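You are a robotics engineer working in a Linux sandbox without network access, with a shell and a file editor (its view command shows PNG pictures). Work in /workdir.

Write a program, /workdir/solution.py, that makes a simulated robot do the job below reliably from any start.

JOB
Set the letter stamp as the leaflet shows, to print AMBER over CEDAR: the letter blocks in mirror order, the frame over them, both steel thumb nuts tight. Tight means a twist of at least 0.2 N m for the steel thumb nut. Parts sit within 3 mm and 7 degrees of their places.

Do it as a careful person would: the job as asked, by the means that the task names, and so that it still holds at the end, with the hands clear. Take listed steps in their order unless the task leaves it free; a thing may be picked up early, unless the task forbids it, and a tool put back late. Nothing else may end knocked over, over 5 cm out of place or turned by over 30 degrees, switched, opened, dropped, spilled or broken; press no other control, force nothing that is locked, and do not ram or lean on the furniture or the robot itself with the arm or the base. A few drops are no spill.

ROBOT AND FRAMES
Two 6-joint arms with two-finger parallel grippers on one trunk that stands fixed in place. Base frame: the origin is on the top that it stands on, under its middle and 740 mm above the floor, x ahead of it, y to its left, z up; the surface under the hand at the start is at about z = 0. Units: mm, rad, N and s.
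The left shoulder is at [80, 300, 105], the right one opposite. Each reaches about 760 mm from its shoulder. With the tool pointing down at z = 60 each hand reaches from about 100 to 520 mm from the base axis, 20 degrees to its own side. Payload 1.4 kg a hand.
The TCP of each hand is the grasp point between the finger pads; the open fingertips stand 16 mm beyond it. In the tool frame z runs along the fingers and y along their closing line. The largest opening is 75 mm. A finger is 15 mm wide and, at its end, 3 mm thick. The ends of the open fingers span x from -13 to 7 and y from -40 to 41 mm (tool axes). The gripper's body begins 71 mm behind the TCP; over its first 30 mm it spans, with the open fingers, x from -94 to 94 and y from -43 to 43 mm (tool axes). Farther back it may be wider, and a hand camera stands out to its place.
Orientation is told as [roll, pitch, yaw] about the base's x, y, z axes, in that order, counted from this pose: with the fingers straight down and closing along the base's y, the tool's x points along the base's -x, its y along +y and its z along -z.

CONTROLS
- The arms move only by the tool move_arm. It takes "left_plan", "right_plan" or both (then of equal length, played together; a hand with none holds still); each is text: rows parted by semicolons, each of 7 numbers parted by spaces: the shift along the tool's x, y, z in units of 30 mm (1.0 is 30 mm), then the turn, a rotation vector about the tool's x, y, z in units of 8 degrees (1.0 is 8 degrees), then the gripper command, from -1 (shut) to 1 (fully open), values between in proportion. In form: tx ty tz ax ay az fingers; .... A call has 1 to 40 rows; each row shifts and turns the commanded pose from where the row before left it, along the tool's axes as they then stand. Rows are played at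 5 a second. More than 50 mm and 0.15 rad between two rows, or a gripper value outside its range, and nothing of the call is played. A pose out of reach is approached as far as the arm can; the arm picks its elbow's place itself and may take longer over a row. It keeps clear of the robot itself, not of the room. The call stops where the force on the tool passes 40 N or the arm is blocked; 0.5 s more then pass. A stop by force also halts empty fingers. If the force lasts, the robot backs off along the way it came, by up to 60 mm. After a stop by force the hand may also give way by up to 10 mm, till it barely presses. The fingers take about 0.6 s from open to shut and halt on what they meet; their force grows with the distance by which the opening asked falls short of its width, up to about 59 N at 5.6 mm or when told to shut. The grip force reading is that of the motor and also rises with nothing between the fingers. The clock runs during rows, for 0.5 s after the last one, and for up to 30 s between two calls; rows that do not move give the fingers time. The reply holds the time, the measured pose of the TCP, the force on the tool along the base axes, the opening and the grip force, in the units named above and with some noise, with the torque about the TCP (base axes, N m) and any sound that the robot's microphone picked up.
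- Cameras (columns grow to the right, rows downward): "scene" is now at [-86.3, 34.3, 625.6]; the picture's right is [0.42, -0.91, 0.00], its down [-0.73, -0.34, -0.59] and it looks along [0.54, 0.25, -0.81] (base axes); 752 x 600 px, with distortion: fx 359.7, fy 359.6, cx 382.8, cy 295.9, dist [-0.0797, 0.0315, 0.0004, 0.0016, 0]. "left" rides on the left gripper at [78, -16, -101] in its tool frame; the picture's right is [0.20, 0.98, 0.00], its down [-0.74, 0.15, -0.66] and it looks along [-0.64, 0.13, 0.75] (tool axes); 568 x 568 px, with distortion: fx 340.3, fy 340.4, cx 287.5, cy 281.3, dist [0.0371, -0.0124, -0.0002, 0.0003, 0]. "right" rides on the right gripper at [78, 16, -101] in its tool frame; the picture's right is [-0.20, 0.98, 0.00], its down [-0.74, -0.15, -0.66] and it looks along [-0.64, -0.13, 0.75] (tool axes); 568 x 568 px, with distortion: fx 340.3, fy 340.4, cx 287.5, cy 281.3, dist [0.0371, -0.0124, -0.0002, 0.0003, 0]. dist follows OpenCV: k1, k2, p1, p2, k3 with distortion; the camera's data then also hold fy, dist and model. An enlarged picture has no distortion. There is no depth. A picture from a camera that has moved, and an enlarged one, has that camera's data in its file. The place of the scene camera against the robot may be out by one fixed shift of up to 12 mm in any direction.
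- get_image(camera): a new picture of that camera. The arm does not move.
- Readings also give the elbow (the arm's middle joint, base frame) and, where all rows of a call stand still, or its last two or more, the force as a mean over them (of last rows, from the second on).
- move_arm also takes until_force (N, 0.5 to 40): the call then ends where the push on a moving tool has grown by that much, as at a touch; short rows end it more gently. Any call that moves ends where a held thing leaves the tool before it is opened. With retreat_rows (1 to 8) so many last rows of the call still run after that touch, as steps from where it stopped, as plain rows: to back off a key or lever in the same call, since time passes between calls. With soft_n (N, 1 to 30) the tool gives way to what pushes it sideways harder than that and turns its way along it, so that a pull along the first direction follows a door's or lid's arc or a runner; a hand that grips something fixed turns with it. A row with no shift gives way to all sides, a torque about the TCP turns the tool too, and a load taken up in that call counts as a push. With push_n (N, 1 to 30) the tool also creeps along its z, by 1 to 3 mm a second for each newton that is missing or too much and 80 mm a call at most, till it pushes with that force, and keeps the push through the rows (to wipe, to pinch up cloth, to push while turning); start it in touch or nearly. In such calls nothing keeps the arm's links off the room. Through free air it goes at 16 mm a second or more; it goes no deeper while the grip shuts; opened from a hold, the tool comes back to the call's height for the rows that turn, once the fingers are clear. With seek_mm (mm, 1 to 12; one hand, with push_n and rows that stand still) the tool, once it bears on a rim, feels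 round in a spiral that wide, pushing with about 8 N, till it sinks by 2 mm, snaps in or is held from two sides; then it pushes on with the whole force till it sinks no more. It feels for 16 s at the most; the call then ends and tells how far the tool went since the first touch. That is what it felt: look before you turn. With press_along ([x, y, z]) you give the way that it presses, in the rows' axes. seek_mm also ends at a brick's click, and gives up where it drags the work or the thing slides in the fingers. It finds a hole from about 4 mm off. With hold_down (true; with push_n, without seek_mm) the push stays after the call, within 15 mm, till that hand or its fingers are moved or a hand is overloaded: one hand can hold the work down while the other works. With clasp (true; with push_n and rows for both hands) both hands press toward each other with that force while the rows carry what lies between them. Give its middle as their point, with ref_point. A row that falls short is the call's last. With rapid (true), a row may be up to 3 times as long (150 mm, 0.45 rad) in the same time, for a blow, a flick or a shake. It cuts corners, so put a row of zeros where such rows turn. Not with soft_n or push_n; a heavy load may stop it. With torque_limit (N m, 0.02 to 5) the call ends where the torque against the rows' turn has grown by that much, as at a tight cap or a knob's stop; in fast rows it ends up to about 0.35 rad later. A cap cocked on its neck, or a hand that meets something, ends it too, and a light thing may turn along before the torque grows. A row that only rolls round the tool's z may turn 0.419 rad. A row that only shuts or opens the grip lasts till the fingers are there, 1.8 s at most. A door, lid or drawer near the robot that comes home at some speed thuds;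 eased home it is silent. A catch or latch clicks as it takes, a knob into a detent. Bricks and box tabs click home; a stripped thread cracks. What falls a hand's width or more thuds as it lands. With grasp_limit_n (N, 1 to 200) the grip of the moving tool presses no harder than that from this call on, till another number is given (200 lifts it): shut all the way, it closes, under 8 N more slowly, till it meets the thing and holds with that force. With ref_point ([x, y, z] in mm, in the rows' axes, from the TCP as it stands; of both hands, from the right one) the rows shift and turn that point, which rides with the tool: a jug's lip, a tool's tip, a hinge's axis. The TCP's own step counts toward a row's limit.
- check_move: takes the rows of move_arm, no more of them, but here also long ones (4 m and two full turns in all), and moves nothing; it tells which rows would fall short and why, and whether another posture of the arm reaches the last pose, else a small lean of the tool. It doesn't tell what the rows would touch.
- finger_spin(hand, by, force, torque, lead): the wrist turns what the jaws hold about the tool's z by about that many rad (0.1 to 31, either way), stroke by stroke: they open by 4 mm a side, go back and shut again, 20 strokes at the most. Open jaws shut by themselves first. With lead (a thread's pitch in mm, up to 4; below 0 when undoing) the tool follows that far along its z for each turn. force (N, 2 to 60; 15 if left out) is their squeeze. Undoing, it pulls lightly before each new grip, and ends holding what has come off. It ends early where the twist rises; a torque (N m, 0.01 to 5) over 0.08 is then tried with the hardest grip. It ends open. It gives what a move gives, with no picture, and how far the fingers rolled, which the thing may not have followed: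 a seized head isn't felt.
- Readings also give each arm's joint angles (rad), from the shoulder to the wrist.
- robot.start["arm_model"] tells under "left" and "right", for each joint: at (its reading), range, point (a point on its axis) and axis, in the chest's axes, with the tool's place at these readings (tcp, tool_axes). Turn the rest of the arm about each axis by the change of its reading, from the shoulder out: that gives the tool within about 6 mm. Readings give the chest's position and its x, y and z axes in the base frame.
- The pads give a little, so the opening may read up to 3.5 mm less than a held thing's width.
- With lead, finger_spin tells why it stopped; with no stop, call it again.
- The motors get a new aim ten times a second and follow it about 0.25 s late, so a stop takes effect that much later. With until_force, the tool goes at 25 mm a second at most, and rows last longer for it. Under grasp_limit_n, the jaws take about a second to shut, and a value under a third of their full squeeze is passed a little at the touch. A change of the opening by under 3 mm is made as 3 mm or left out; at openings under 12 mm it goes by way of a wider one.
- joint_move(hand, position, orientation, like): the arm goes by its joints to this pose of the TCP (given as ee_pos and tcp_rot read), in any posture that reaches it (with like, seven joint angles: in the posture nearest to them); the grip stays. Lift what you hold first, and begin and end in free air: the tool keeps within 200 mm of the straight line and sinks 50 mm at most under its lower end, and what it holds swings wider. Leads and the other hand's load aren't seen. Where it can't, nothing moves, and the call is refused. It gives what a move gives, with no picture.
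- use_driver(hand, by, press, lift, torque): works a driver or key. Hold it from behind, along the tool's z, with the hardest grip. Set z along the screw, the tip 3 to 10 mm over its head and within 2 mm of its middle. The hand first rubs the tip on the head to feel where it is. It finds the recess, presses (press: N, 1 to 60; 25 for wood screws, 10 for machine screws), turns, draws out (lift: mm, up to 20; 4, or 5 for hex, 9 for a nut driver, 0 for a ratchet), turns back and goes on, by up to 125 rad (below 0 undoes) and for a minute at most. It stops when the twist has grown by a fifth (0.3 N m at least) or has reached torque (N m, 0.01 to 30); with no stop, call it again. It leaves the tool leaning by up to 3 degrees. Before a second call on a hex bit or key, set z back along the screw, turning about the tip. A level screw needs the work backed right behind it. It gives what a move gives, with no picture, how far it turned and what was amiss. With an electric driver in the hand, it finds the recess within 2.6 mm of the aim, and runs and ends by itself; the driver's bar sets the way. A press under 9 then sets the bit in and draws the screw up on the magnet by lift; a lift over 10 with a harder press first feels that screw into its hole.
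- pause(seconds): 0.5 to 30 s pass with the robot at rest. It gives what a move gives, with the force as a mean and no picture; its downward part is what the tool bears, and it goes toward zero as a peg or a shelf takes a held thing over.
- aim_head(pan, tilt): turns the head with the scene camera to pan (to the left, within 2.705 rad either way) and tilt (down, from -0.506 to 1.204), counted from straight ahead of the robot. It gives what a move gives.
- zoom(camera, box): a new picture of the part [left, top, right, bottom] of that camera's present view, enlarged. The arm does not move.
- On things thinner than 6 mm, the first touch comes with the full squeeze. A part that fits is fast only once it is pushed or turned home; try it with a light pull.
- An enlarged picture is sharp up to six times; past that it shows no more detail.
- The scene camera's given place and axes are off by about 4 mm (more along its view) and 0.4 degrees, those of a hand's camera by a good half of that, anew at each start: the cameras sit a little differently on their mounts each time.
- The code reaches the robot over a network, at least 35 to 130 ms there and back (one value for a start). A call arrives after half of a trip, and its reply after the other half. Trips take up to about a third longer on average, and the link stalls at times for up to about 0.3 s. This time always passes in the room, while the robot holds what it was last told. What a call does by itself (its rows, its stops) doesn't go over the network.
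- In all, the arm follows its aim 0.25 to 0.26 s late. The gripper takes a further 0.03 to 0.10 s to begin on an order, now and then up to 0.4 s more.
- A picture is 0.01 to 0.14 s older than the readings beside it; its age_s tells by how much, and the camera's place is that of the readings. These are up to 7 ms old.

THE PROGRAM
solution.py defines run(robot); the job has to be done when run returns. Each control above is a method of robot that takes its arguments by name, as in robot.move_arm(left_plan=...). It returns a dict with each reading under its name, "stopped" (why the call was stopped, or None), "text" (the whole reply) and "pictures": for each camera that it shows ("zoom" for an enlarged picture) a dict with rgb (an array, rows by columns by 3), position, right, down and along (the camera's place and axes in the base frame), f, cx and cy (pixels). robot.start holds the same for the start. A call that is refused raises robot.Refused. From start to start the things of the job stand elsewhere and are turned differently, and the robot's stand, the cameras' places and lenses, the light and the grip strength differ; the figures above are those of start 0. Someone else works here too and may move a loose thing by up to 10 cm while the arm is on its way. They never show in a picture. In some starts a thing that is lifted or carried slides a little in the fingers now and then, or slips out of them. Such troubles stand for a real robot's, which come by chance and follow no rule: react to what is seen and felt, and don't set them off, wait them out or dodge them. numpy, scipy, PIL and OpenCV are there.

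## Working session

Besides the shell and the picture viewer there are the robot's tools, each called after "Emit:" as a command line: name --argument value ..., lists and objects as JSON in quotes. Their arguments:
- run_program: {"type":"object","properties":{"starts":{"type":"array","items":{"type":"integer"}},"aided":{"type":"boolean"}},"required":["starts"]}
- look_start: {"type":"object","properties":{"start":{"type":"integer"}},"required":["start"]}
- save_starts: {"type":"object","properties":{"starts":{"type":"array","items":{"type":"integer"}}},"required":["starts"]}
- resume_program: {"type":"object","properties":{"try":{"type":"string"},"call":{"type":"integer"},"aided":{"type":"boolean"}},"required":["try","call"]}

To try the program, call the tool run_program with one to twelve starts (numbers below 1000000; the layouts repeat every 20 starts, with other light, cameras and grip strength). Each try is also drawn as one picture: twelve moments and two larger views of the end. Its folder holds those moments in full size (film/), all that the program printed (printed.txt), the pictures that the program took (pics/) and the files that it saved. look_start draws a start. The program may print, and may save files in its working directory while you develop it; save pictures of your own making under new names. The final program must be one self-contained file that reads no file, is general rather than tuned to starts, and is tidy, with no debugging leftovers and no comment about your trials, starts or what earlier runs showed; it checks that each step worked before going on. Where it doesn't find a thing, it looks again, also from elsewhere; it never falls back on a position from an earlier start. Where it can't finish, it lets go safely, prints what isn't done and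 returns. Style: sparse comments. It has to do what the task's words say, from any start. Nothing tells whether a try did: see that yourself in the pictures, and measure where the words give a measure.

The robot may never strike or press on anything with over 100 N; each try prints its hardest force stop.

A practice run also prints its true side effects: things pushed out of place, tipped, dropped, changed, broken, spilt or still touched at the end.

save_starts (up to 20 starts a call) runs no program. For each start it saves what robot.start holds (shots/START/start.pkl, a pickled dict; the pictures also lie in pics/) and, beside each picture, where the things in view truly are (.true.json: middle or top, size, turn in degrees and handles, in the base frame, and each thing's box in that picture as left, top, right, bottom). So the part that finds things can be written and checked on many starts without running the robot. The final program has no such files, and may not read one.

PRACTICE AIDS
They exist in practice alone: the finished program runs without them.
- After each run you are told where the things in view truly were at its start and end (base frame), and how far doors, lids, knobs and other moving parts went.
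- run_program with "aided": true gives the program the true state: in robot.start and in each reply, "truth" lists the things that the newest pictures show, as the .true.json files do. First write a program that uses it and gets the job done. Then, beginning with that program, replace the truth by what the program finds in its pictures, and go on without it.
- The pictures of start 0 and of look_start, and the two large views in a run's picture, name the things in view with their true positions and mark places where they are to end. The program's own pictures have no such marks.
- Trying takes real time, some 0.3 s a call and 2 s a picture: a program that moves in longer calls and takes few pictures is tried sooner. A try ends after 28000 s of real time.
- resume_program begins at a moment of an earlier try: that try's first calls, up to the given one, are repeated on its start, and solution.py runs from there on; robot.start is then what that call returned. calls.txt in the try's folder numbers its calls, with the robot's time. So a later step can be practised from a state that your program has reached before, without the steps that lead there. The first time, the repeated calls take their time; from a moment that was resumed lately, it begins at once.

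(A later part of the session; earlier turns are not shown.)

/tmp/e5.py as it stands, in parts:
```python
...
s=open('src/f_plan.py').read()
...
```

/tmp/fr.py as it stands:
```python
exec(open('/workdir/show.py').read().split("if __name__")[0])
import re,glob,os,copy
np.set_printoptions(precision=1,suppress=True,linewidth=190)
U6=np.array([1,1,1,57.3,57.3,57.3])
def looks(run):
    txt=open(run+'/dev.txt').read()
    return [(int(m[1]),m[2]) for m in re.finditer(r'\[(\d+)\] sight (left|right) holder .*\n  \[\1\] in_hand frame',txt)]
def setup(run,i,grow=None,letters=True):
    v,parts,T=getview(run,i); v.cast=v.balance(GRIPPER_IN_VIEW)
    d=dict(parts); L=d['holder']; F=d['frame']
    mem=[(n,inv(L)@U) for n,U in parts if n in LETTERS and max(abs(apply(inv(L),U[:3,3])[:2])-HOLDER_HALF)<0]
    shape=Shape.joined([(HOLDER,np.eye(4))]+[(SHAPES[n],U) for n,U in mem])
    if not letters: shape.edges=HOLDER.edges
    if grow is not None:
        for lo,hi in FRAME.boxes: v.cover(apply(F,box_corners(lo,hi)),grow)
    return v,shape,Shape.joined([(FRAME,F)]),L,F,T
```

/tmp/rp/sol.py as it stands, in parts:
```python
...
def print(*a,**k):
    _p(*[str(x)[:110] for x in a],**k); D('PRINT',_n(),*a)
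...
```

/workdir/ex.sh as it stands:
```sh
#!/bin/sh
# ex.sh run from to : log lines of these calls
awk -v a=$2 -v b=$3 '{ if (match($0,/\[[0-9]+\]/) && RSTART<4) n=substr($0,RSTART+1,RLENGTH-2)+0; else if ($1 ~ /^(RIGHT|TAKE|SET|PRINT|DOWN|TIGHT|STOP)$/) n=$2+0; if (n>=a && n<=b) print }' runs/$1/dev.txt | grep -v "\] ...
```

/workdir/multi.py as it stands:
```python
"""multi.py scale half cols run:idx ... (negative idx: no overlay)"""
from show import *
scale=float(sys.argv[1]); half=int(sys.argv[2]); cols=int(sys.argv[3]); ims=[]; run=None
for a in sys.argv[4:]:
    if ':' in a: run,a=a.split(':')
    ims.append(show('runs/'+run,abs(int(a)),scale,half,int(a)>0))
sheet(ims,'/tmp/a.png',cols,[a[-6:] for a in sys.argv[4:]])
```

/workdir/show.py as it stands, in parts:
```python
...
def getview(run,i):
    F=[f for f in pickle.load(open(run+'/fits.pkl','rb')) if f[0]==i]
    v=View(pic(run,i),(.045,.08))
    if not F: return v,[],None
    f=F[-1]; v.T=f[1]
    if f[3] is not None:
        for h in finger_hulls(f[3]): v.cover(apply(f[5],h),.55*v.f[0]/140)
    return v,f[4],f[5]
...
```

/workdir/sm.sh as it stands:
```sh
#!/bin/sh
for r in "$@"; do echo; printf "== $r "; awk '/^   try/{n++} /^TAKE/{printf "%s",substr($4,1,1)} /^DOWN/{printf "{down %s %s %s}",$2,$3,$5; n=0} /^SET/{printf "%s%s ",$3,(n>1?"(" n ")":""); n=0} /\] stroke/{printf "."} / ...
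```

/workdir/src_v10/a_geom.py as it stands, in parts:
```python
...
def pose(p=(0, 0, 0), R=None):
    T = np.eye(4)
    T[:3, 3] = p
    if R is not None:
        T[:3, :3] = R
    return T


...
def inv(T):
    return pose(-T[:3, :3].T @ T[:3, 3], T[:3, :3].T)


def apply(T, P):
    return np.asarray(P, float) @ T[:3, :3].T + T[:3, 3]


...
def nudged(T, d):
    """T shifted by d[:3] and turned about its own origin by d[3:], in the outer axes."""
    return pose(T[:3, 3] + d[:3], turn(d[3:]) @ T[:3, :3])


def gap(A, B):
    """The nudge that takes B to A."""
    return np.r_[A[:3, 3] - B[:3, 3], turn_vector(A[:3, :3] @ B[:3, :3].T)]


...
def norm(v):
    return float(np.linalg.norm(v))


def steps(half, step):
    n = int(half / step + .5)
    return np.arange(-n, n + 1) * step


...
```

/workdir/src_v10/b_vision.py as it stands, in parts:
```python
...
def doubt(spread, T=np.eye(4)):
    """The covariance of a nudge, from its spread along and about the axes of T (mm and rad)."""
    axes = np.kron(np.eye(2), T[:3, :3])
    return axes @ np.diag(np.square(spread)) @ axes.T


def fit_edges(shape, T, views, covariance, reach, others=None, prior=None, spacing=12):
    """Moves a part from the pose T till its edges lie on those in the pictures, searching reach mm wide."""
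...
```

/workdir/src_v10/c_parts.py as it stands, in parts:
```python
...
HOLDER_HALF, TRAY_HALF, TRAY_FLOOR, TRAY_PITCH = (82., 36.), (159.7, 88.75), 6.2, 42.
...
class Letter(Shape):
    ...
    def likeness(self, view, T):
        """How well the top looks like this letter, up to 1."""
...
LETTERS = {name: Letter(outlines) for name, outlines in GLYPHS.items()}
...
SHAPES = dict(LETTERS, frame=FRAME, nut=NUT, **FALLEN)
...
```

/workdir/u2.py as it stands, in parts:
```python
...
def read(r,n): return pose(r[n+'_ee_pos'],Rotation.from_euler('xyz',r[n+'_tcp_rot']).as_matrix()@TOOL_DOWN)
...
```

Emit:
resume_program --try "051_start62" --call 382 --aided true

```text
start 62: the program ran to its end; ended at 848 s after 32 calls; force stops 0; side effects: none; picture: runs/055_start62/film.png
truly, at the start (base frame, mm): brass letter holder middle [262.0, 91.0, 21.0], turned 94.0 degrees; letter a middle [406.0, 76.0, 19.0], turned -90.0 degrees; letter a middle [406.0, 34.0, 19.0], turned -90.0 degrees; letter b middle [406.0, -8.0, 19.0], turned -90.0 degrees; letter c middle [406.0, -50.0, 19.0], turned -90.0 degrees; letter d middle [406.0, -92.0, 19.0], turned -90.0 degrees; letter e middle [406.0, -134.0, 19.0], turned -90.0 degrees; letter e middle [406.0, -176.0, 19.0], turned -90.0 degrees; letter m middle [362.0, -8.0, 19.0], turned -90.0 degrees; letter r middle [362.0, -92.0, 19.0], turned -90.0 degrees; letter r middle [362.0, -134.0, 19.0], turned -90.0 degrees; locking frame middle [464.0, 10.0, 21.0], turned -90.0 degrees; steel thumb nut middle [464.0, -108.0, 14.0], turned 90.0 degrees; steel thumb nut middle [464.0, -166.0, 14.0], turned 90.0 degrees; mould pipe middle [433.0, -325.0, 50.0], turned -90.0 degrees; mould pipe middle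 [343.0, -325.0, 50.0], turned -90.0 degrees
truly, at the end (base frame, mm): brass letter holder middle [262.0, 91.0, 21.0], turned 94.0 degrees; letter a middle [280.0, 77.0, 25.0], turned 94.0 degrees; letter a middle [242.0, 121.0, 25.0], turned 94.0 degrees; letter b middle [245.0, 90.0, 25.0], turned 94.0 degrees; letter c middle [276.0, 123.0, 25.0], turned 94.0 degrees; letter d middle [279.0, 92.0, 25.0], turned 94.0 degrees; letter e middle [246.0, 74.0, 25.0], turned 94.0 degrees; letter e middle [278.0, 108.0, 25.0], turned 95.0 degrees; letter m middle [244.0, 105.0, 25.0], turned 94.0 degrees; letter r middle [281.0, 61.0, 25.0], turned 94.0 degrees; letter r middle [247.0, 59.0, 25.0], turned 94.0 degrees; locking frame middle [262.0, 91.0, 24.0], turned -86.0 degrees; steel thumb nut middle [464.0, -108.0, 14.0], turned 90.0 degrees; steel thumb nut middle [464.0, -166.0, 14.0], turned 90.0 degrees; letter k middle [362.0, 76.0, 19.0], turned -90.0 degrees; letter l middle [362.0, 34.0, 19.0], turned -90.0 degrees
calls 33 pics 16
enough
```

Emit:
resume_program --try "047_start51" --call 272 --aided true

```text
start 51: the program ran to its end; ended at 620 s after 40 calls; force stops 0; side effects: none; picture: runs/056_start51/film.png
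truly, at the start (base frame, mm): brass letter holder middle [246.0, 77.0, 21.0], turned -78.0 degrees; letter a middle [393.0, 52.0, 19.0], turned -88.0 degrees; letter a middle [395.0, 10.0, 19.0], turned -88.0 degrees; letter b middle [396.0, -32.0, 19.0], turned -88.0 degrees; letter c middle [397.0, -74.0, 19.0], turned -88.0 degrees; letter d middle [399.0, -116.0, 19.0], turned -88.0 degrees; letter e middle [400.0, -158.0, 19.0], turned -88.0 degrees; letter e middle [402.0, -200.0, 19.0], turned -88.0 degrees; letter m middle [352.0, -34.0, 19.0], turned -88.0 degrees; letter r middle [355.0, -118.0, 19.0], turned -88.0 degrees; letter r middle [356.0, -160.0, 19.0], turned -88.0 degrees; locking frame middle [454.0, -13.0, 21.0], turned -88.0 degrees; steel thumb nut middle [457.0, -131.0, 14.0], turned 92.0 degrees; steel thumb nut middle [459.0, -188.0, 14.0], turned 92.0 degrees; long divider middle [398.0, 290.0, 29.0], turned -90.0 degrees; mould pipe middle [433.0, -325.0, 50.0], turned -90.0 degrees
truly, at the end (base frame, mm): brass letter holder middle [246.0, 77.0, 21.0], turned -78.0 degrees; letter a middle [226.0, 89.0, 25.0], turned -78.0 degrees; letter a middle [270.0, 50.0, 25.0], turned -78.0 degrees; letter b middle [262.0, 81.0, 25.0], turned -77.0 degrees; letter c middle [236.0, 43.0, 25.0], turned -78.0 degrees; letter d middle [229.0, 74.0, 25.0], turned -78.0 degrees; letter e middle [259.0, 96.0, 25.0], turned -77.0 degrees; letter e middle [233.0, 58.0, 25.0], turned -77.0 degrees; letter m middle [266.0, 66.0, 25.0], turned -77.0 degrees; letter r middle [256.0, 112.0, 25.0], turned -77.0 degrees; letter r middle [222.0, 104.0, 25.0], turned -78.0 degrees; locking frame middle [246.0, 78.0, 24.0], turned -77.0 degrees; steel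 thumb nut middle [457.0, -131.0, 14.0], turned 92.0 degrees; steel thumb nut middle [459.0, -189.0, 14.0], turned 92.0 degrees; letter k middle [349.0, 50.0, 19.0], turned -88.0 degrees; letter l middle [351.0, 8.0, 19.0], turned -88.0 degrees
calls 41 pics 20
enough
```

```bash
cd /workdir && for r in 053_start63 055_start62 056_start51; do echo == $r; ./ex.sh $r 18 50 125 | grep -v "gather\|in_hand\|survey"; done; echo; ./sm.sh 054_start64; ./ex.sh 054_start64 0 120 110 | grep -v "in_hand" | tail -50
```

```text
== 053_start63
 [19] grip 58.2 True
 [20] sight left tray [-0.65, -0.16, 0.22, 0.11, 0. , -0.06]), 0.96, 59) 0.1
 [23] sight left holder [-4.28, -6.85, 2.49, -0.35, 0.49, 0.22]), 0.9, 173) 1.6
 [24] sight left holder [-0.15, 0.04, 0.1 , -0.04, 0.27, -0.01]), 0.95, 173) 1.6
 [26] sight left holder [-0.94, -0.56, -1.15, -0.18, 0.38, 0.16]), 0.84, 200) 1.8
 [28] sight left holder [0.18, 0.26, -0.1 , -0.08, 0.3 , 0.09]), 0.87, 199) 1.8
 [30] sight left holder [-0.18, 0.04, -0.04, -0.08, 0.17, -0. ]), 0.86, 201) 2.0
 [30] settled [0.09 -0.02 -0.36 -0.43 0.29 -0.12]
 try 31 [-1.1, -1.5, -0.1]
 [32] sight left holder [-0.67, -0.24, 0.02, -0.11, 0.22, -0.01]), 0.92, 236) 2.0
 [36] sight left holder [1.02, 0.24, 0.25, -0.01, -0.29, -0. ]), 0.84, 197) 0.7
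 [36] seat 10 frame True [-0.15 -0.19 0.34 -0.55 -0.48 0.03] 0.94 288 
SET 36 frame
== 055_start62
 [19] grip 58.0 True
 [20] sight right tray [-0.7 , 0.39, -0.08, -0. , 0.06, -0.01]), 0.94, 88) 0.0
 [23] sight right holder [-1.61, -1.65, 1.12, 0.4 , 0.27, 0.19]), 0.88, 104) 1.3
 [24] sight right holder [-0.14, -0.49, 0.25, 0.17, 0.12, -0.03]), 0.9, 108) 1.7
 [26] sight right holder [0.21, 0.26, -0.29, 0.36, 0.26, 0.06]), 0.89, 182) 1.5
 [26] settled [-0.52 0.29 -1.98 0.01 -0.13 0.03]
 try 27 [0.6, 0.1, 0.4]
 [28] sight right holder [-0.3 , 0.74, -0.31, 0.19, 0.35, 0.02]), 0.84, 183) 2.0
 [32] sight right holder [0.57, -0.14, 0.31, 0.05, 0.07, -0.04]), 0.9, 168) 0.4
 [32] seat 10 frame True [0.53 0.07 0.65 0. 0.1 -0.06] 0.94 232 
SET 32 frame
== 056_start51
 [19] grip 58.1 True
 [20] sight right tray [-0.4 , 0.5 , -1.31, 0. , -0.44, -0.02]), 0.87, 82) 0.1
 [23] sight right holder [0.03, 0.22, 1.28, 0.61, -0.14, 0.21]), 0.85, 124) 1.8
 [24] sight right holder [-0.44, 1.25, 0.68, -0.25, -0.07, -0.06]), 0.85, 132) 2.0
 [26] sight right holder [2.27, 0.96, 1.97, -0.1 , 0.32, 0.06]), 0.79, 138) 1.9
 [28] sight right holder [-2.32, 1.66, -2.49, 0.11, 0.03, 0.11]), 0.83, 169) 1.9
 [30] sight right holder [1.97, -2.07, -2.52, 0.28, 0.47, 0.05]), 0.86, 193) 2.0
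 [32] sight right holder [-2.32, 1.54, 2.81, -0.08, 0.42, 0.22]), 0.82, 182) 2.3
 [34] sight right holder [0.08, 1.3 , -0.02, 0.12, -0.22, -0.19]), 0.8, 197) 1.8
 [34] settled [-0.36 0.03 -0.96 0.23 -0.32 0.11]
 try 35 [-1.2, 0.2, -0.9]
 [36] sight right holder [0.34, -0.67, -1.23, -0.05, 0.28, -0.26]), 0.83, 253) 2.5
 [40] sight right holder [0.04, 0.22, 0.32, 0.05, 0.05, 0.13]), 0.83, 170) 0.7
 [40] seat 10 frame True [0.5 0.59 0.64 0.28 -0.06 0.07] 0.96 245 
SET 40 frame


== 054_start64 r
   PRINT 73 Looking again: the letter R is not where it was
rframe 
 [41] gather EADECfPLKTnnCDAARTTT {'letter': 3}
 [44] sight left tray [2.97, -3.37, -1.87, 0.46, -0.37, -0.07]), 0.89, 219) 0.2
 [44] gather EADECfPLKTnnCDAARTTT {'letter': 3}
 [47] sight right tray [1.53, 0.91, -1.97, 0.23, 0.05, -0.06]), 0.91, 180) 0.1
 [47] gather EADECfPLKTnnCDAARTTT {'letter': 3}
 [49] sight right tray [-1.94, -2.48, 2. , -0.14, -0.16, 0.07]), 0.9, 218) 0.1
 [49] gather EADECfPLKTnnCDAARTTT {'letter': 3}
 [52] sight left tray [-1.89, 0.26, -2.7 , 0.09, -0.01, 0.02]), 0.9, 253) 0.3
 [52] gather EADECfPLKTnnCDAARTTT {'letter': 3}
 [54] sight left holder [-1.68, 0.52, 1.17, -0.17, 0.18, -0.15]), 0.87, 190) 0.3
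 [54] gather EADECfPLKTnnCDAARTTTLL {'letter': 3}
 [57] sight right holder [0.93, 1.57, 7.32, -0.35, 0.36, -0.11]), 0.84, 181) 1.0
 [57] gather EADECfPLKTnnCDAARTTTLLL {'letter': 3}
 [60] sight left holder [-2.63, -1.76, 1.64, -1.02, 1.2 , 0.16]), 0.83, 194) 0.8
 [60] gather EADECfPLKTnnCDAARTTTLLLT {'letter': 3}
 [63] sight left holder [0.44, 0.89, -0.47, -0. , 0.14, 0.2 ]), 0.86, 243) 0.7
 [63] gather EADECfPLKTnnCDAARTTTLLLT {'letter': 3}
 [68] sight right holder [0.78, 0.48, 7.19, -0.51, 0.08, 0.46]), 0.83, 246) 1.2
 [68] gather EADECfPLKTnnCDAARTTTLLLT {'letter': 3}
 [71] sight right holder [-0.27, -1.52, 6.81, -0.72, 1.19, 0.06]), 0.87, 246) 0.6
 [71] gather EADECfPLKTnnCDAARTTTLLLT {'letter': 3}
TAKE 71 R right lean 14
 [73] sight right holder [0.29, -0.25, 7.05, -0.22, -0.06, 0.32]), 0.85, 287) 0.8
PRINT 73 Looking again: the letter R is not where it was
 [81] sight head tray [0.76, 1.23, -0.97, -0.25, -0.38, -0.2 ]), 0.95, 207) 0.2
 [82] sight head holder [-3.82, 0.4 , 6.79, -0.45, 0.4 , -0.1 ]), 0.87, 476) 0.5
 [83] gather REBMARADECfLPK {'nut': 2}
 [84] gather REBMARADECfLPKTnn {}
 survey R(164.3,-52.4,12.0,126) E(155.2,-39.7,12.0,126) B(146.1,-27.0,12.0,126) M(137.0,-14.3,12.0,126) A(127.
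 [86] sight right tray [-3.55, -2.67, 0.26, -0.15, 0.27, -0.19]), 0.94, 228) 0.1
TAKE 86 frame right lean 12
 [88] sight right tray [1.23, -0.37, 1.48, -0.25, 0.23, 0.01]), 0.9, 95) 0.1
 [88] find frame [-0.6 0.59 -0.16 0. 0. -0.08] 0.1
 [90] sight right tray [-0.1 , -0.19, 0.08, 0. , 0.07, 0.04]), 0.9, 95) 0.1
 [90] find frame [-0.13 -0.09 0.01 0. -0. -0.05] 0.1
 [90] settled [-0.31 -0.35 0.17 0.22 0.23 -0.13]
 [92] grip 58.3 True
 [93] sight right tray [0.03, 0.3 , -0.21, -0.05, 0.13, -0.02]), 0.91, 80) 0.1
 [96] sight right holder [-0.8 , 4.59, 1.12, 0.6 , 0.7 , 0.27]), 0.81, 137) 1.7
 [97] sight right holder [0.06, -2.36, 2.22, 0.22, 0.07, -0.05]), 0.84, 121) 1.9
 [99] sight right holder [1.72, 0.62, 1.7 , -0.18, -0.12, 0.17]), 0.92, 126) 1.8
 [101] sight right holder [0.88, -1.14, 1.25, -0.1 , 0.13, -0.1 ]), 0.91, 179) 1.8
 [103] sight right holder [0.16, 0.21, 0.67, -0.26, 0.26, -0.07]), 0.9, 193) 1.7
 [105] sight right holder [0.41, -0.59, 0.57, -0.1 , 0.14, 0.06]), 0.85, 167) 1.9
 [105] settled [0.34 0.31 -0.11 -0.16 0.07 0.1 ]
 try 106 [-1.0, -0.8, -0.3]
 [107] sight right holder [0.52, -0.43, 1.05, 0.23, 0.17, -0.04]), 0.89, 241) 1.9
 [111] sight right holder [-0.98, -0.3 , 1.88, 0.24, 0.44, 0.44]), 0.91, 168) 0.2
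 [111] seat 10 frame True [0.22 -1.01 4.54 0.68 -0.69 -0.09] 0.94 261 
SET 111 frame
```

```bash
cd /workdir && ./py multi.py 2.2 150 3 056_start51:26 -26 28 30 32 34
```

```text
Traceback (most recent call last):
  File "/workdir/multi.py", line 6, in <module>
    ims.append(show('runs/'+run,abs(int(a)),scale,half,int(a)>0))
               ~~~~^^^^^^^^^^^^^^^^^^^^^^^^^^^^^^^^^^^^^^^^^^^^^
  File "/workdir/show.py", line 16, in show
    v,parts,T=getview(run,i); v.rgb=pic(run,i)['rgb'].astype(np.float32)*gain
              ~~~~~~~^^^^^^^
  File "/workdir/show.py", line 9, in getview
    v=View(pic(run,i),(.045,.08))
           ~~~^^^^^^^
  File "/workdir/dev.py", line 38, in pic
    assert len(idx)==len(files),(len(idx),len(files))
           ^^^^^^^^^^^^^^^^^^^^
AssertionError: (20, 21)
```

View /tmp/a.png

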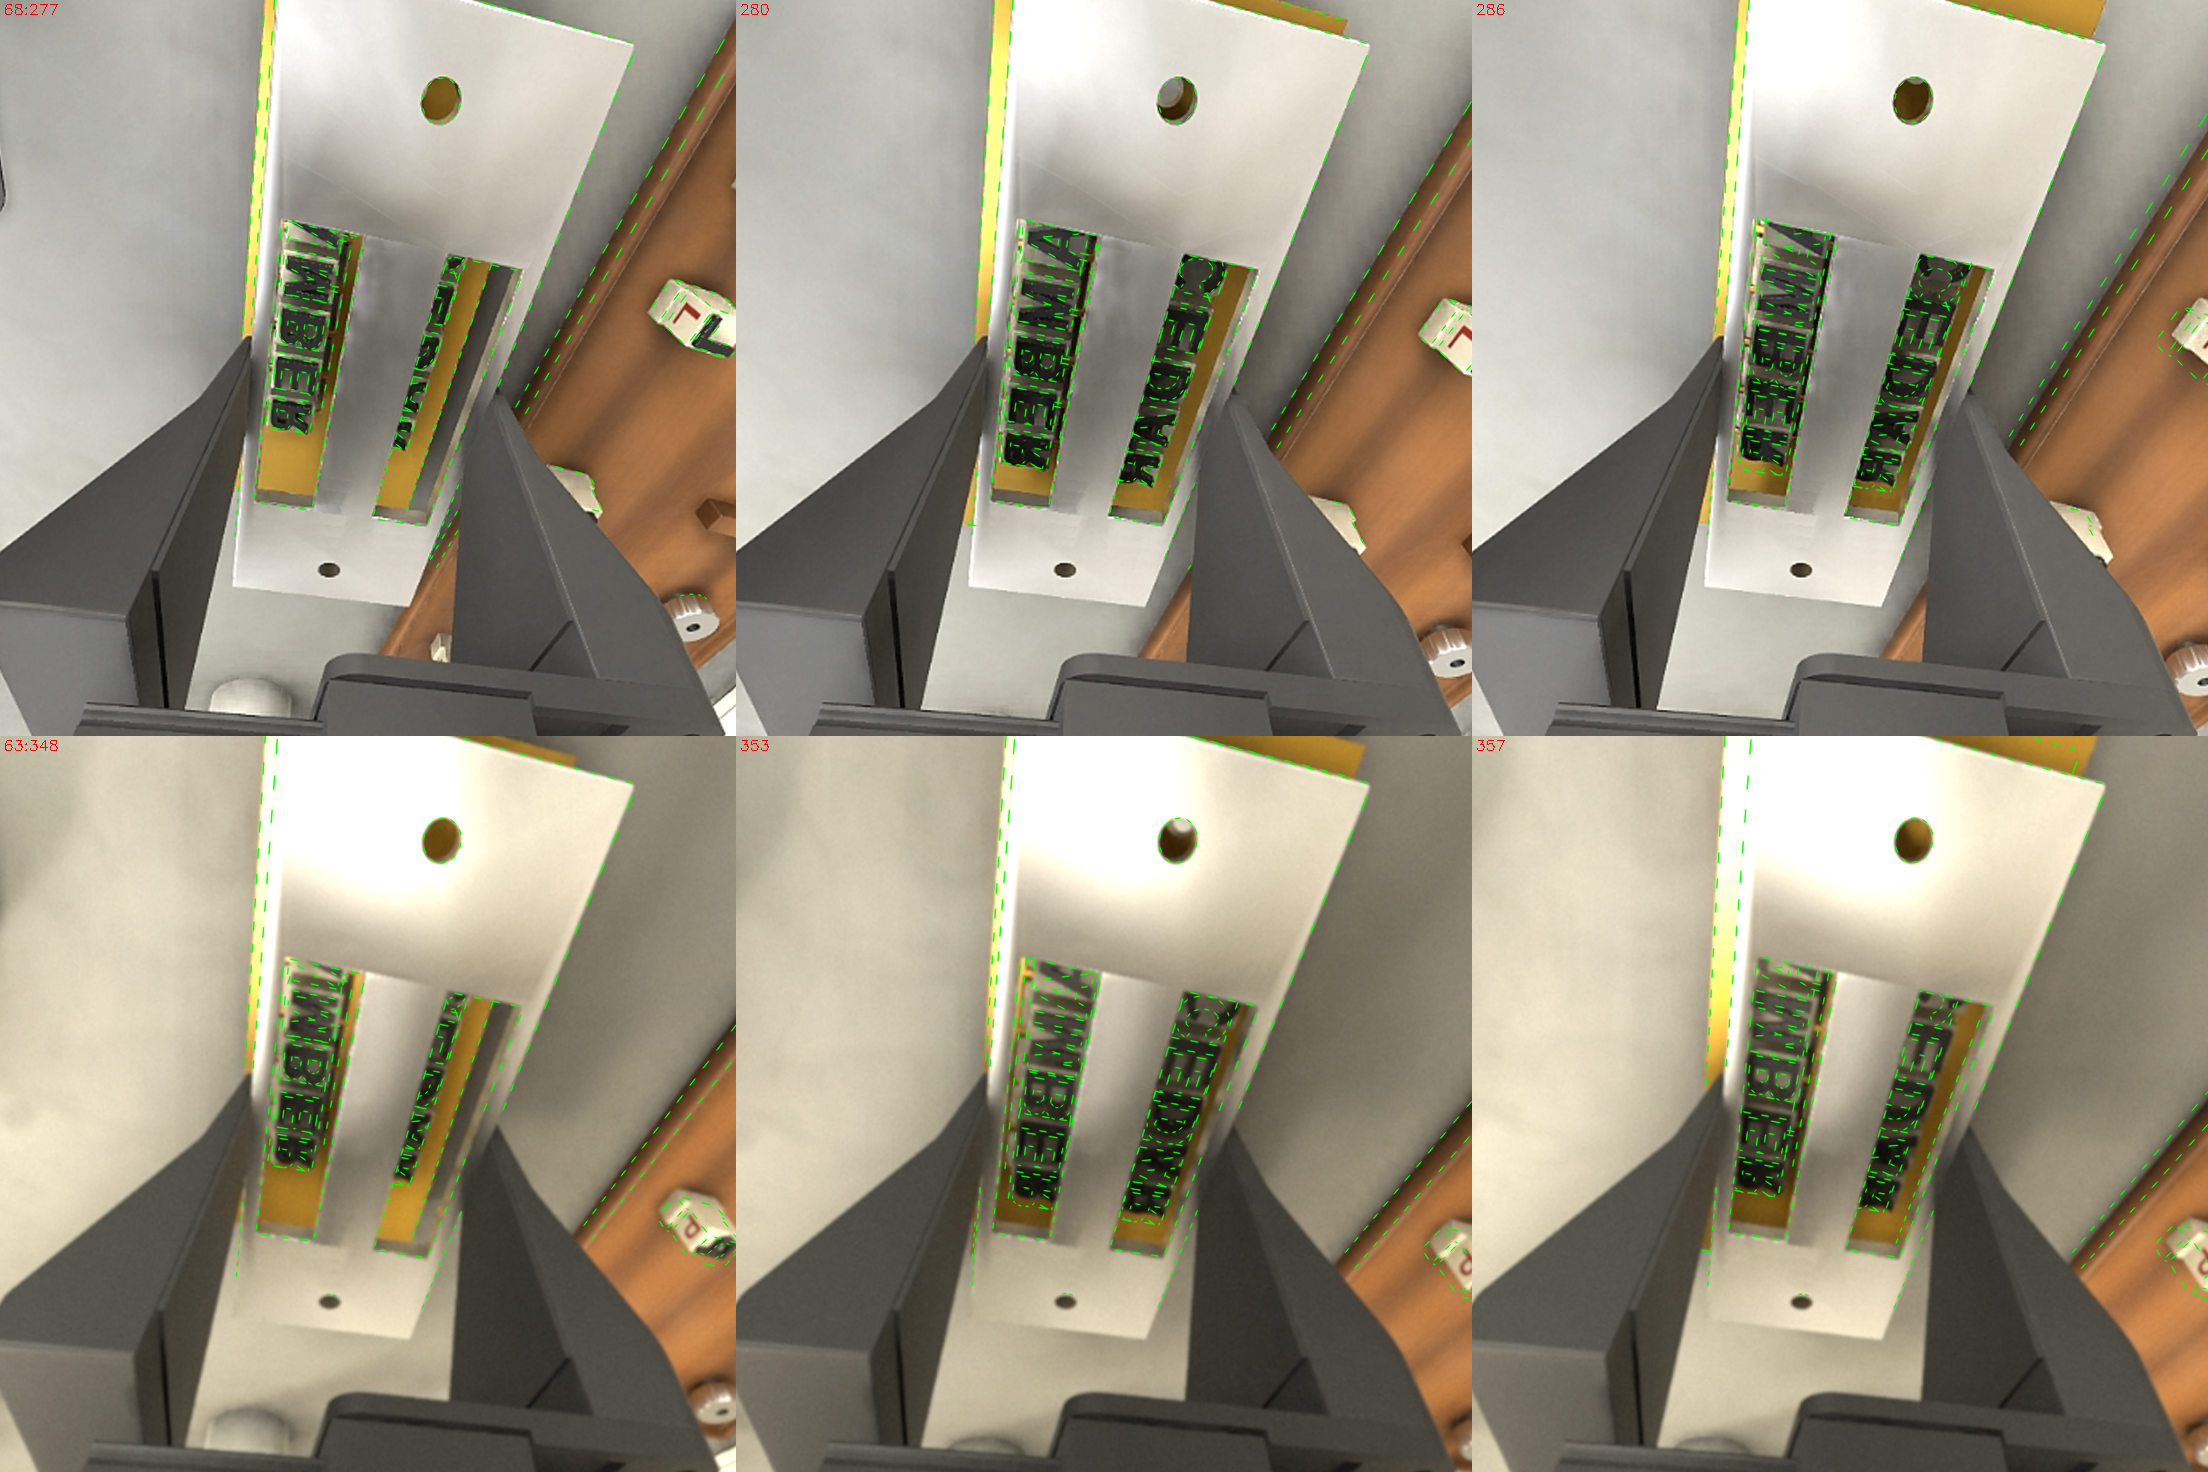

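```bash
cd /workdir && sed -n 28,42p dev.py; ls runs/056_start51/pics | head -6; sed -i 's/^    assert len(idx)==len(files),(len(idx),len(files))/    files=files[len(files)-len(idx):]/' dev.py && ./py multi.py 2.2 150 3 056_start51:26 -26 28 30 32 34
```

```text
        i=np.ascontiguousarray(i if i.ndim==3 else np.dstack([i]*3))
        if labels is not None: cv2.putText(i,str(labels[k]),(3,14),0,.5,(255,0,0),1)
        W[h*(k//cols):h*(k//cols)+i.shape[0],w*(k%cols):w*(k%cols)+i.shape[1]]=i
    Image.fromarray(W).save(out)
_maps={}
def pic(run,i):
    if run not in _maps:
        log=load(run)
        files=[f for f in sorted(glob.glob(f'{run}/pics/*.png'),key=lambda f:int(os.path.basename(f).split('_')[0])) if not os.path.basename(f).startswith('000')]
        idx=[i for i,l in enumerate(log) if i and l[2].get('pictures')]
        assert len(idx)==len(files),(len(idx),len(files))
        _maps[run]=(dict(zip(idx,files)),log)
    m,log=_maps[run]
    p=dict(list(log[i][2]['pictures'].values())[0])
    p['rgb']=np.array(Image.open(m[i]).convert('RGB'))
312_zoom.json
312_zoom.png
314_left.json
314_left.png
316_right.json
316_right.pngTraceback (most recent call last):
  File "/workdir/multi.py", line 6, in <module>
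    ims.append(show('runs/'+run,abs(int(a)),scale,half,int(a)>0))
               ~~~~^^^^^^^^^^^^^^^^^^^^^^^^^^^^^^^^^^^^^^^^^^^^^
  File "/workdir/show.py", line 16, in show
    v,parts,T=getview(run,i); v.rgb=pic(run,i)['rgb'].astype(np.float32)*gain
              ~~~~~~~^^^^^^^
  File "/workdir/show.py", line 9, in getview
    v=View(pic(run,i),(.045,.08))
           ~~~^^^^^^^
  File "/workdir/dev.py", line 38, in pic
    assert len(idx)==len(files),(len(idx),len(files))
           ^^^^^^^^^^^^^^^^^^^^
AssertionError: (20, 21)
```

View /tmp/a.png

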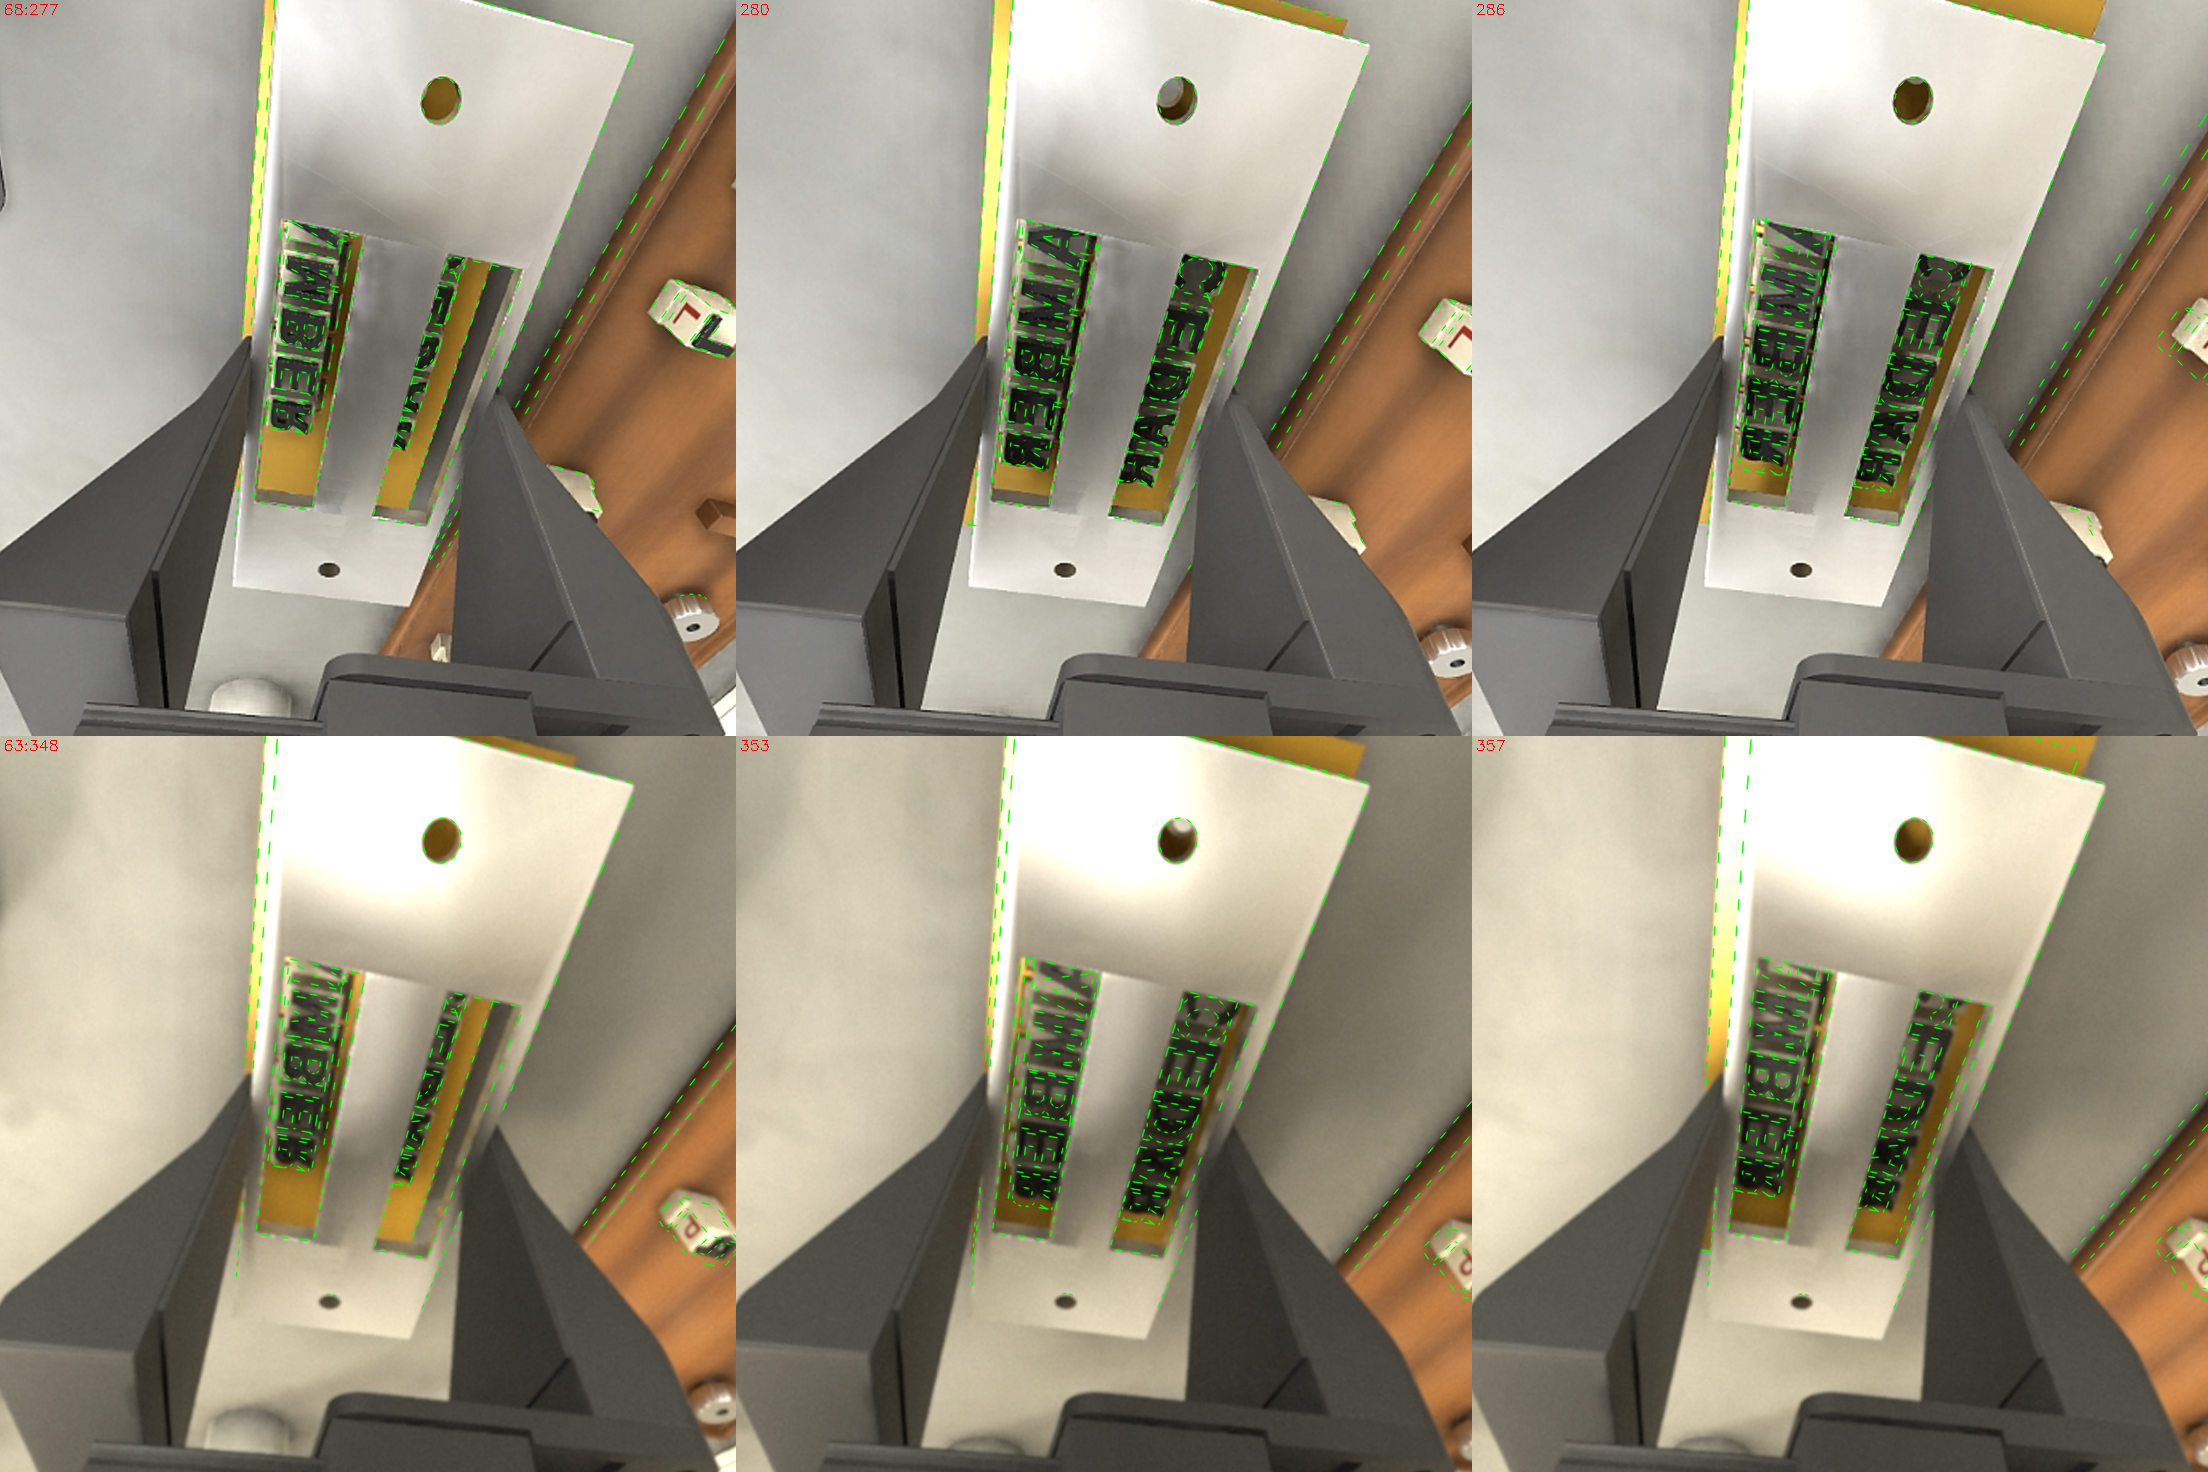

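```bash
cd /workdir && sed -i 's/assert len(idx)==len(files),(len(idx),len(files))/files=files[len(files)-len(idx):]/' dev.py && ./py multi.py 1.8 150 3 056_start51:26 -26 28 30 32 34 && echo ok
```

```text
ok
```

View /tmp/a.png

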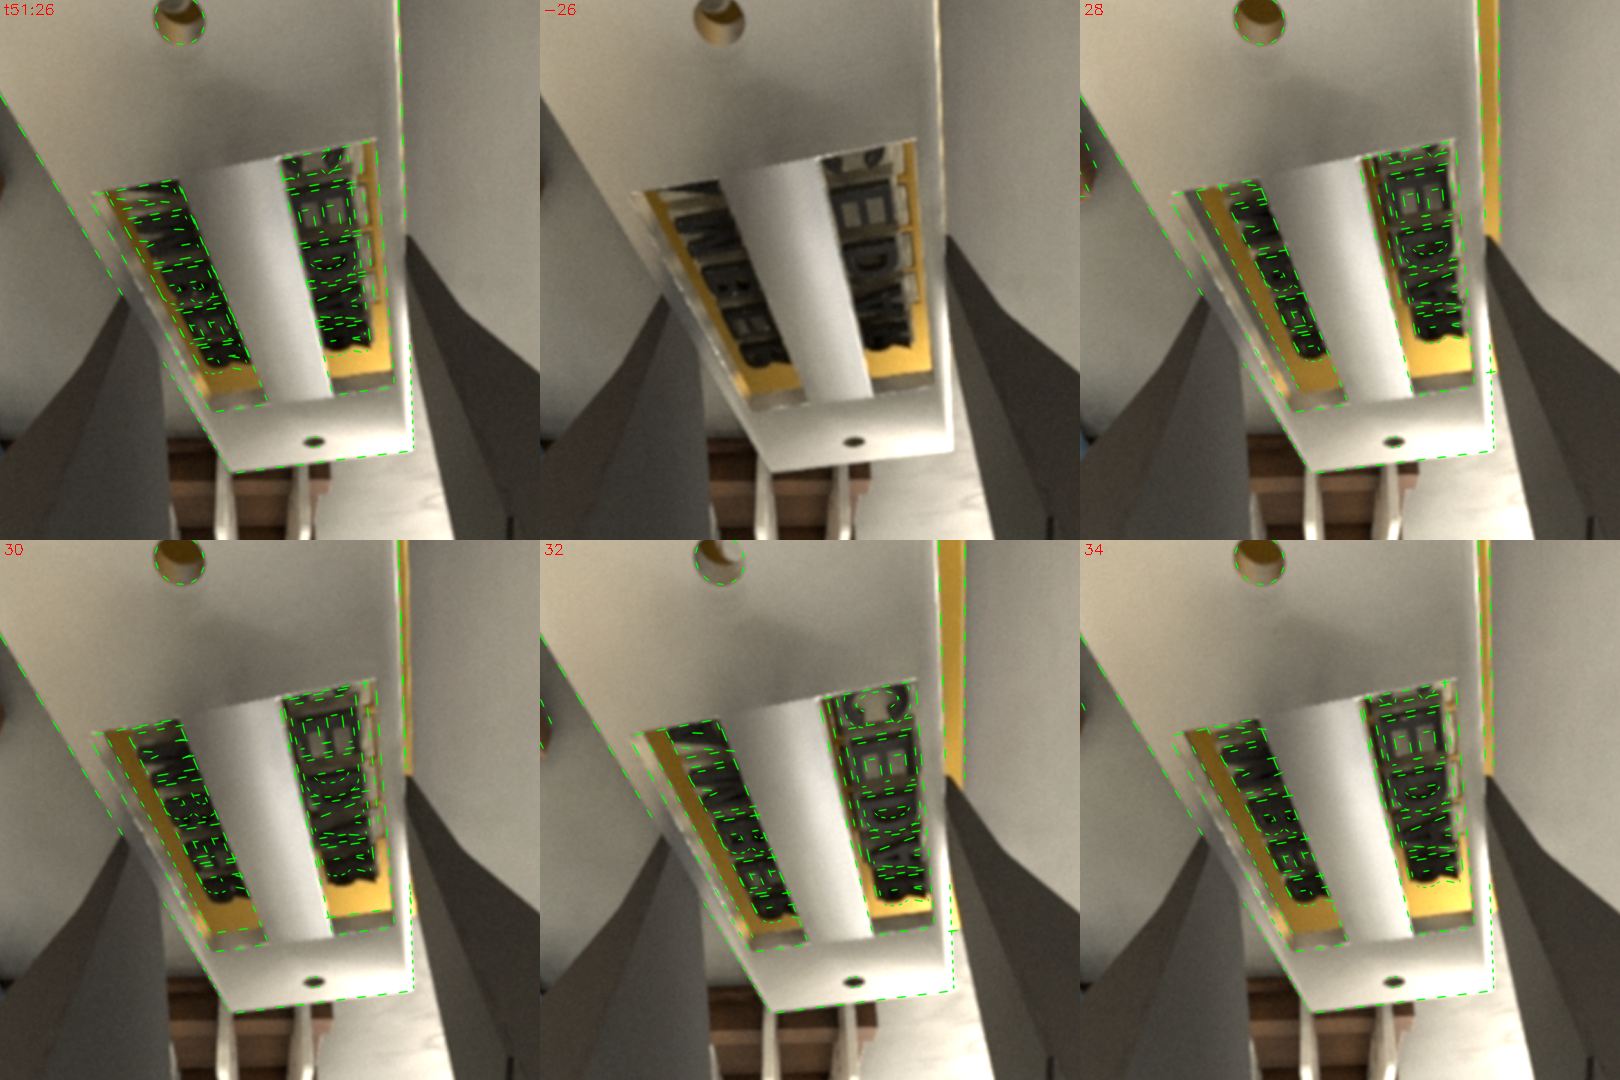

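```bash
cd /workdir && cat > /tmp/fr3.py <<'E'
exec(open('/tmp/fr.py').read())
import time
def members(run,i):
    v,parts,T=getview(run,i); L=dict(parts)['holder']
    return [(SHAPES[n],inv(L)@U) for n,U in parts if n in LETTERS and max(abs(apply(inv(L),U[:3,3])[:2])-HOLDER_HALF)<0]
for run in sys.argv[1:]:
    run='runs/'+run; L0=None
    for i,side in looks(run)[:7]:
        v,shape,others,L,F,T=setup(run,i); mem=members(run,i)
        vc=setup(run,i,1)[0]
        if L0 is None: L0=L; err=gap(v.T,v.given)
        pred=v.T@inv(nudged(v.given,err))@L0
        S=doubt((1.7,1.7,1.7,.006,.006,.006))
        fits=[fit_edges(shape,pred@pose((x,y,0)),[v],S,1.5,others,pred,6) for x in steps(4,2) for y in steps(4,2)]
        t=time.time()
        for f in fits: f.like=sum(s.likeness(vc,f.T@U) for s,U in mem)/10
        t=time.time()-t
        a=max(fits,key=lambda f:f.support); b=max(fits,key=lambda f:f.support+f.like)
        far=[f for f in fits if norm(gap(f.T,b.T)[:3])>2]
        c=max(far,key=lambda f:f.support+f.like) if far else b
        print(run[-2:],i,'edges',gap(inv(pred)@a.T,np.eye(4))[:3],'%.2f %.2f'%(a.support,a.like),'both',gap(inv(pred)@b.T,np.eye(4))[:3],'%.2f %.2f'%(b.support,b.like),'next %.2f %.2f'%(c.support,c.like),'%.1f'%t)
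E
./py /tmp/fr3.py 056_start51 047_start51 054_start64 051_start62 040_start44 047_start56
```

```text
51 24 edges [-0.2 -0.  -0.1] 0.86 0.13 both [-0.2 -0.  -0.1] 0.86 0.13 next 0.81 0.06 0.1
51 26 edges [-0.6  2.6  1.9] 0.79 0.01 both [-1.4  1.2 -0.8] 0.71 0.60 next 0.72 0.23 0.2
51 28 edges [ 1.8  0.5 -1.1] 0.87 0.07 both [ 1.7  0.5 -1.1] 0.87 0.09 next 0.74 0.19 0.1
51 30 edges [ 0.1  2.  -3.3] 0.86 0.07 both [-3.   2.  -3.4] 0.78 0.40 next 0.75 0.23 0.1
51 32 edges [ 1.   0.6 -1.2] 0.82 0.27 both [-1.7  0.9 -1.8] 0.78 0.62 next 0.81 0.34 0.2
51 34 edges [-2.8  0.7 -0.3] 0.81 0.11 both [-2.   1.2 -1.6] 0.76 0.46 next 0.79 0.23 0.2
51 36 edges [-1.8  1.6 -1.4] 0.82 0.68 both [-1.8  1.6 -1.4] 0.82 0.68 next 0.65 0.65 0.2
51 285 edges [ 1.8  0.7 -1.6] 0.80 0.19 both [-0.2  0.4 -0.4] 0.77 0.26 next 0.79 0.22 0.1
51 287 edges [ 1.6  0.6 -1.6] 0.81 0.31 both [ 0.1  0.6 -1.4] 0.78 0.57 next 0.75 0.06 0.2
51 289 edges [ 1.   0.5 -2.5] 0.82 0.21 both [-1.7  0.1 -1.5] 0.77 0.26 next 0.82 0.21 0.1
51 291 edges [-2.7  0.4 -2.6] 0.81 0.27 both [-2.7  0.4 -2.6] 0.81 0.27 next 0.78 0.19 0.1
51 293 edges [ 2.3  0.3 -3.2] 0.76 0.20 both [ 2.3  0.3 -3.2] 0.76 0.20 next 0.76 0.18 0.1
51 295 edges [ 1.3  0.5 -1.7] 0.80 0.22 both [-1.1  0.3 -2.1] 0.79 0.61 next 0.80 0.22 0.1
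51 297 edges [-2.3  0.6 -1.8] 0.77 0.20 both [ 1.3  0.6 -1.7] 0.76 0.21 next 0.77 0.20 0.1
64 97 edges [-1.   0.2  0.9] 0.88 0.09 both [-0.7 -2.7  0.4] 0.79 0.22 next 0.88 0.09 0.1
64 99 edges [-0.3 -1.5  1.2] 0.93 0.33 both [-0.3 -1.5  1.2] 0.93 0.33 next 0.86 0.23 0.1
64 101 edges [-1.2 -1.6  1.9] 0.93 0.18 both [-2.6 -1.5  2. ] 0.89 0.28 next 0.88 0.20 0.2
64 103 edges [-0.7 -1.9  1.9] 0.88 0.18 both [-2.5 -2.   2.4] 0.87 0.29 next 0.82 0.19 0.3
64 105 edges [-1.1 -1.9  1.9] 0.85 0.22 both [-2.4 -1.9  2.2] 0.82 0.31 next 0.72 0.30 0.1
64 107 edges [-0.4 -2.   1.4] 0.85 0.42 both [-0.4 -2.   1.4] 0.85 0.42 next 0.74 0.39 0.2
62 395 edges [-1.7  1.2  1.7] 0.88 0.55 both [-1.7  1.2  1.7] 0.88 0.55 next 0.85 0.53 0.1
62 397 edges [-2.1  0.9  1.6] 0.94 0.49 both [-2.1  0.9  1.6] 0.94 0.49 next 0.89 0.11 0.1
62 399 edges [-1.5  1.3  1.4] 0.85 0.53 both [-1.5  1.3  1.4] 0.85 0.53 next 0.81 0.46 0.1
62 401 edges [-1.8  1.1  1.1] 0.92 0.54 both [-1.8  1.1  1.1] 0.92 0.54 next 0.88 0.13 0.1
62 403 edges [-2.1  0.8  1.5] 0.86 0.55 both [-2.1  0.8  1.5] 0.86 0.55 next 0.71 0.24 0.1
62 405 edges [-1.7  2.  -0.3] 0.81 0.55 both [-1.7  2.  -0.3] 0.81 0.55 next 0.81 0.31 0.1
62 407 edges [-1.4  1.8  1.5] 0.93 0.49 both [-1.4  1.8  1.5] 0.93 0.49 next 0.73 0.11 0.1
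44 323 edges [ 0.1 -0.1 -0. ] 0.87 0.37 both [ 0.1 -0.1 -0. ] 0.87 0.37 next 0.75 -0.03 0.1
44 325 edges [ 0.9  0.1 -0.4] 0.82 0.58 both [ 0.9  0.1 -0.4] 0.82 0.58 next 0.74 0.35 0.1
44 327 edges [ 0.2  0.7 -0. ] 0.79 0.49 both [ 0.2  0.7 -0. ] 0.79 0.49 next 0.68 0.20 0.2
44 329 edges [0.2 0.5 0.1] 0.83 0.43 both [0.1 0.6 0.1] 0.83 0.44 next 0.83 0.38 0.2
44 331 edges [1.3 1.3 1.2] 0.77 0.05 both [-3.5  3.5 -1.4] 0.64 0.22 next 0.74 0.10 0.2
44 333 edges [-0.9  2.2  0.2] 0.77 0.10 both [-0.9  2.2  0.2] 0.77 0.10 next 0.76 0.08 0.2
44 335 edges [ 0.8  1.  -0.1] 0.89 0.36 both [ 0.8  1.  -0.1] 0.89 0.36 next 0.79 0.24 0.2
56 291 edges [-0.1  0.   0.1] 0.87 0.51 both [-0.1  0.   0.1] 0.87 0.51 next 0.72 0.37 0.1
56 293 edges [-0.  -0.2 -0.6] 0.82 0.60 both [-0.  -0.2 -0.6] 0.82 0.60 next 0.71 0.18 0.1
56 295 edges [ 0.2  0.1 -0.9] 0.82 0.65 both [ 0.2  0.1 -0.9] 0.82 0.65 next 0.75 0.19 0.1
56 297 edges [ 0.3  0.1 -1.1] 0.81 0.63 both [ 0.3  0.1 -1.1] 0.81 0.63 next 0.71 0.21 0.1
56 299 edges [ 0.2 -0.5 -1.4] 0.83 0.59 both [ 0.2 -0.5 -1.4] 0.83 0.59 next 0.63 0.39 0.1
56 301 edges [ 0.4 -0.1 -0.3] 0.91 0.72 both [ 0.4 -0.1 -0.3] 0.91 0.72 next 0.73 0.31 0.1
```

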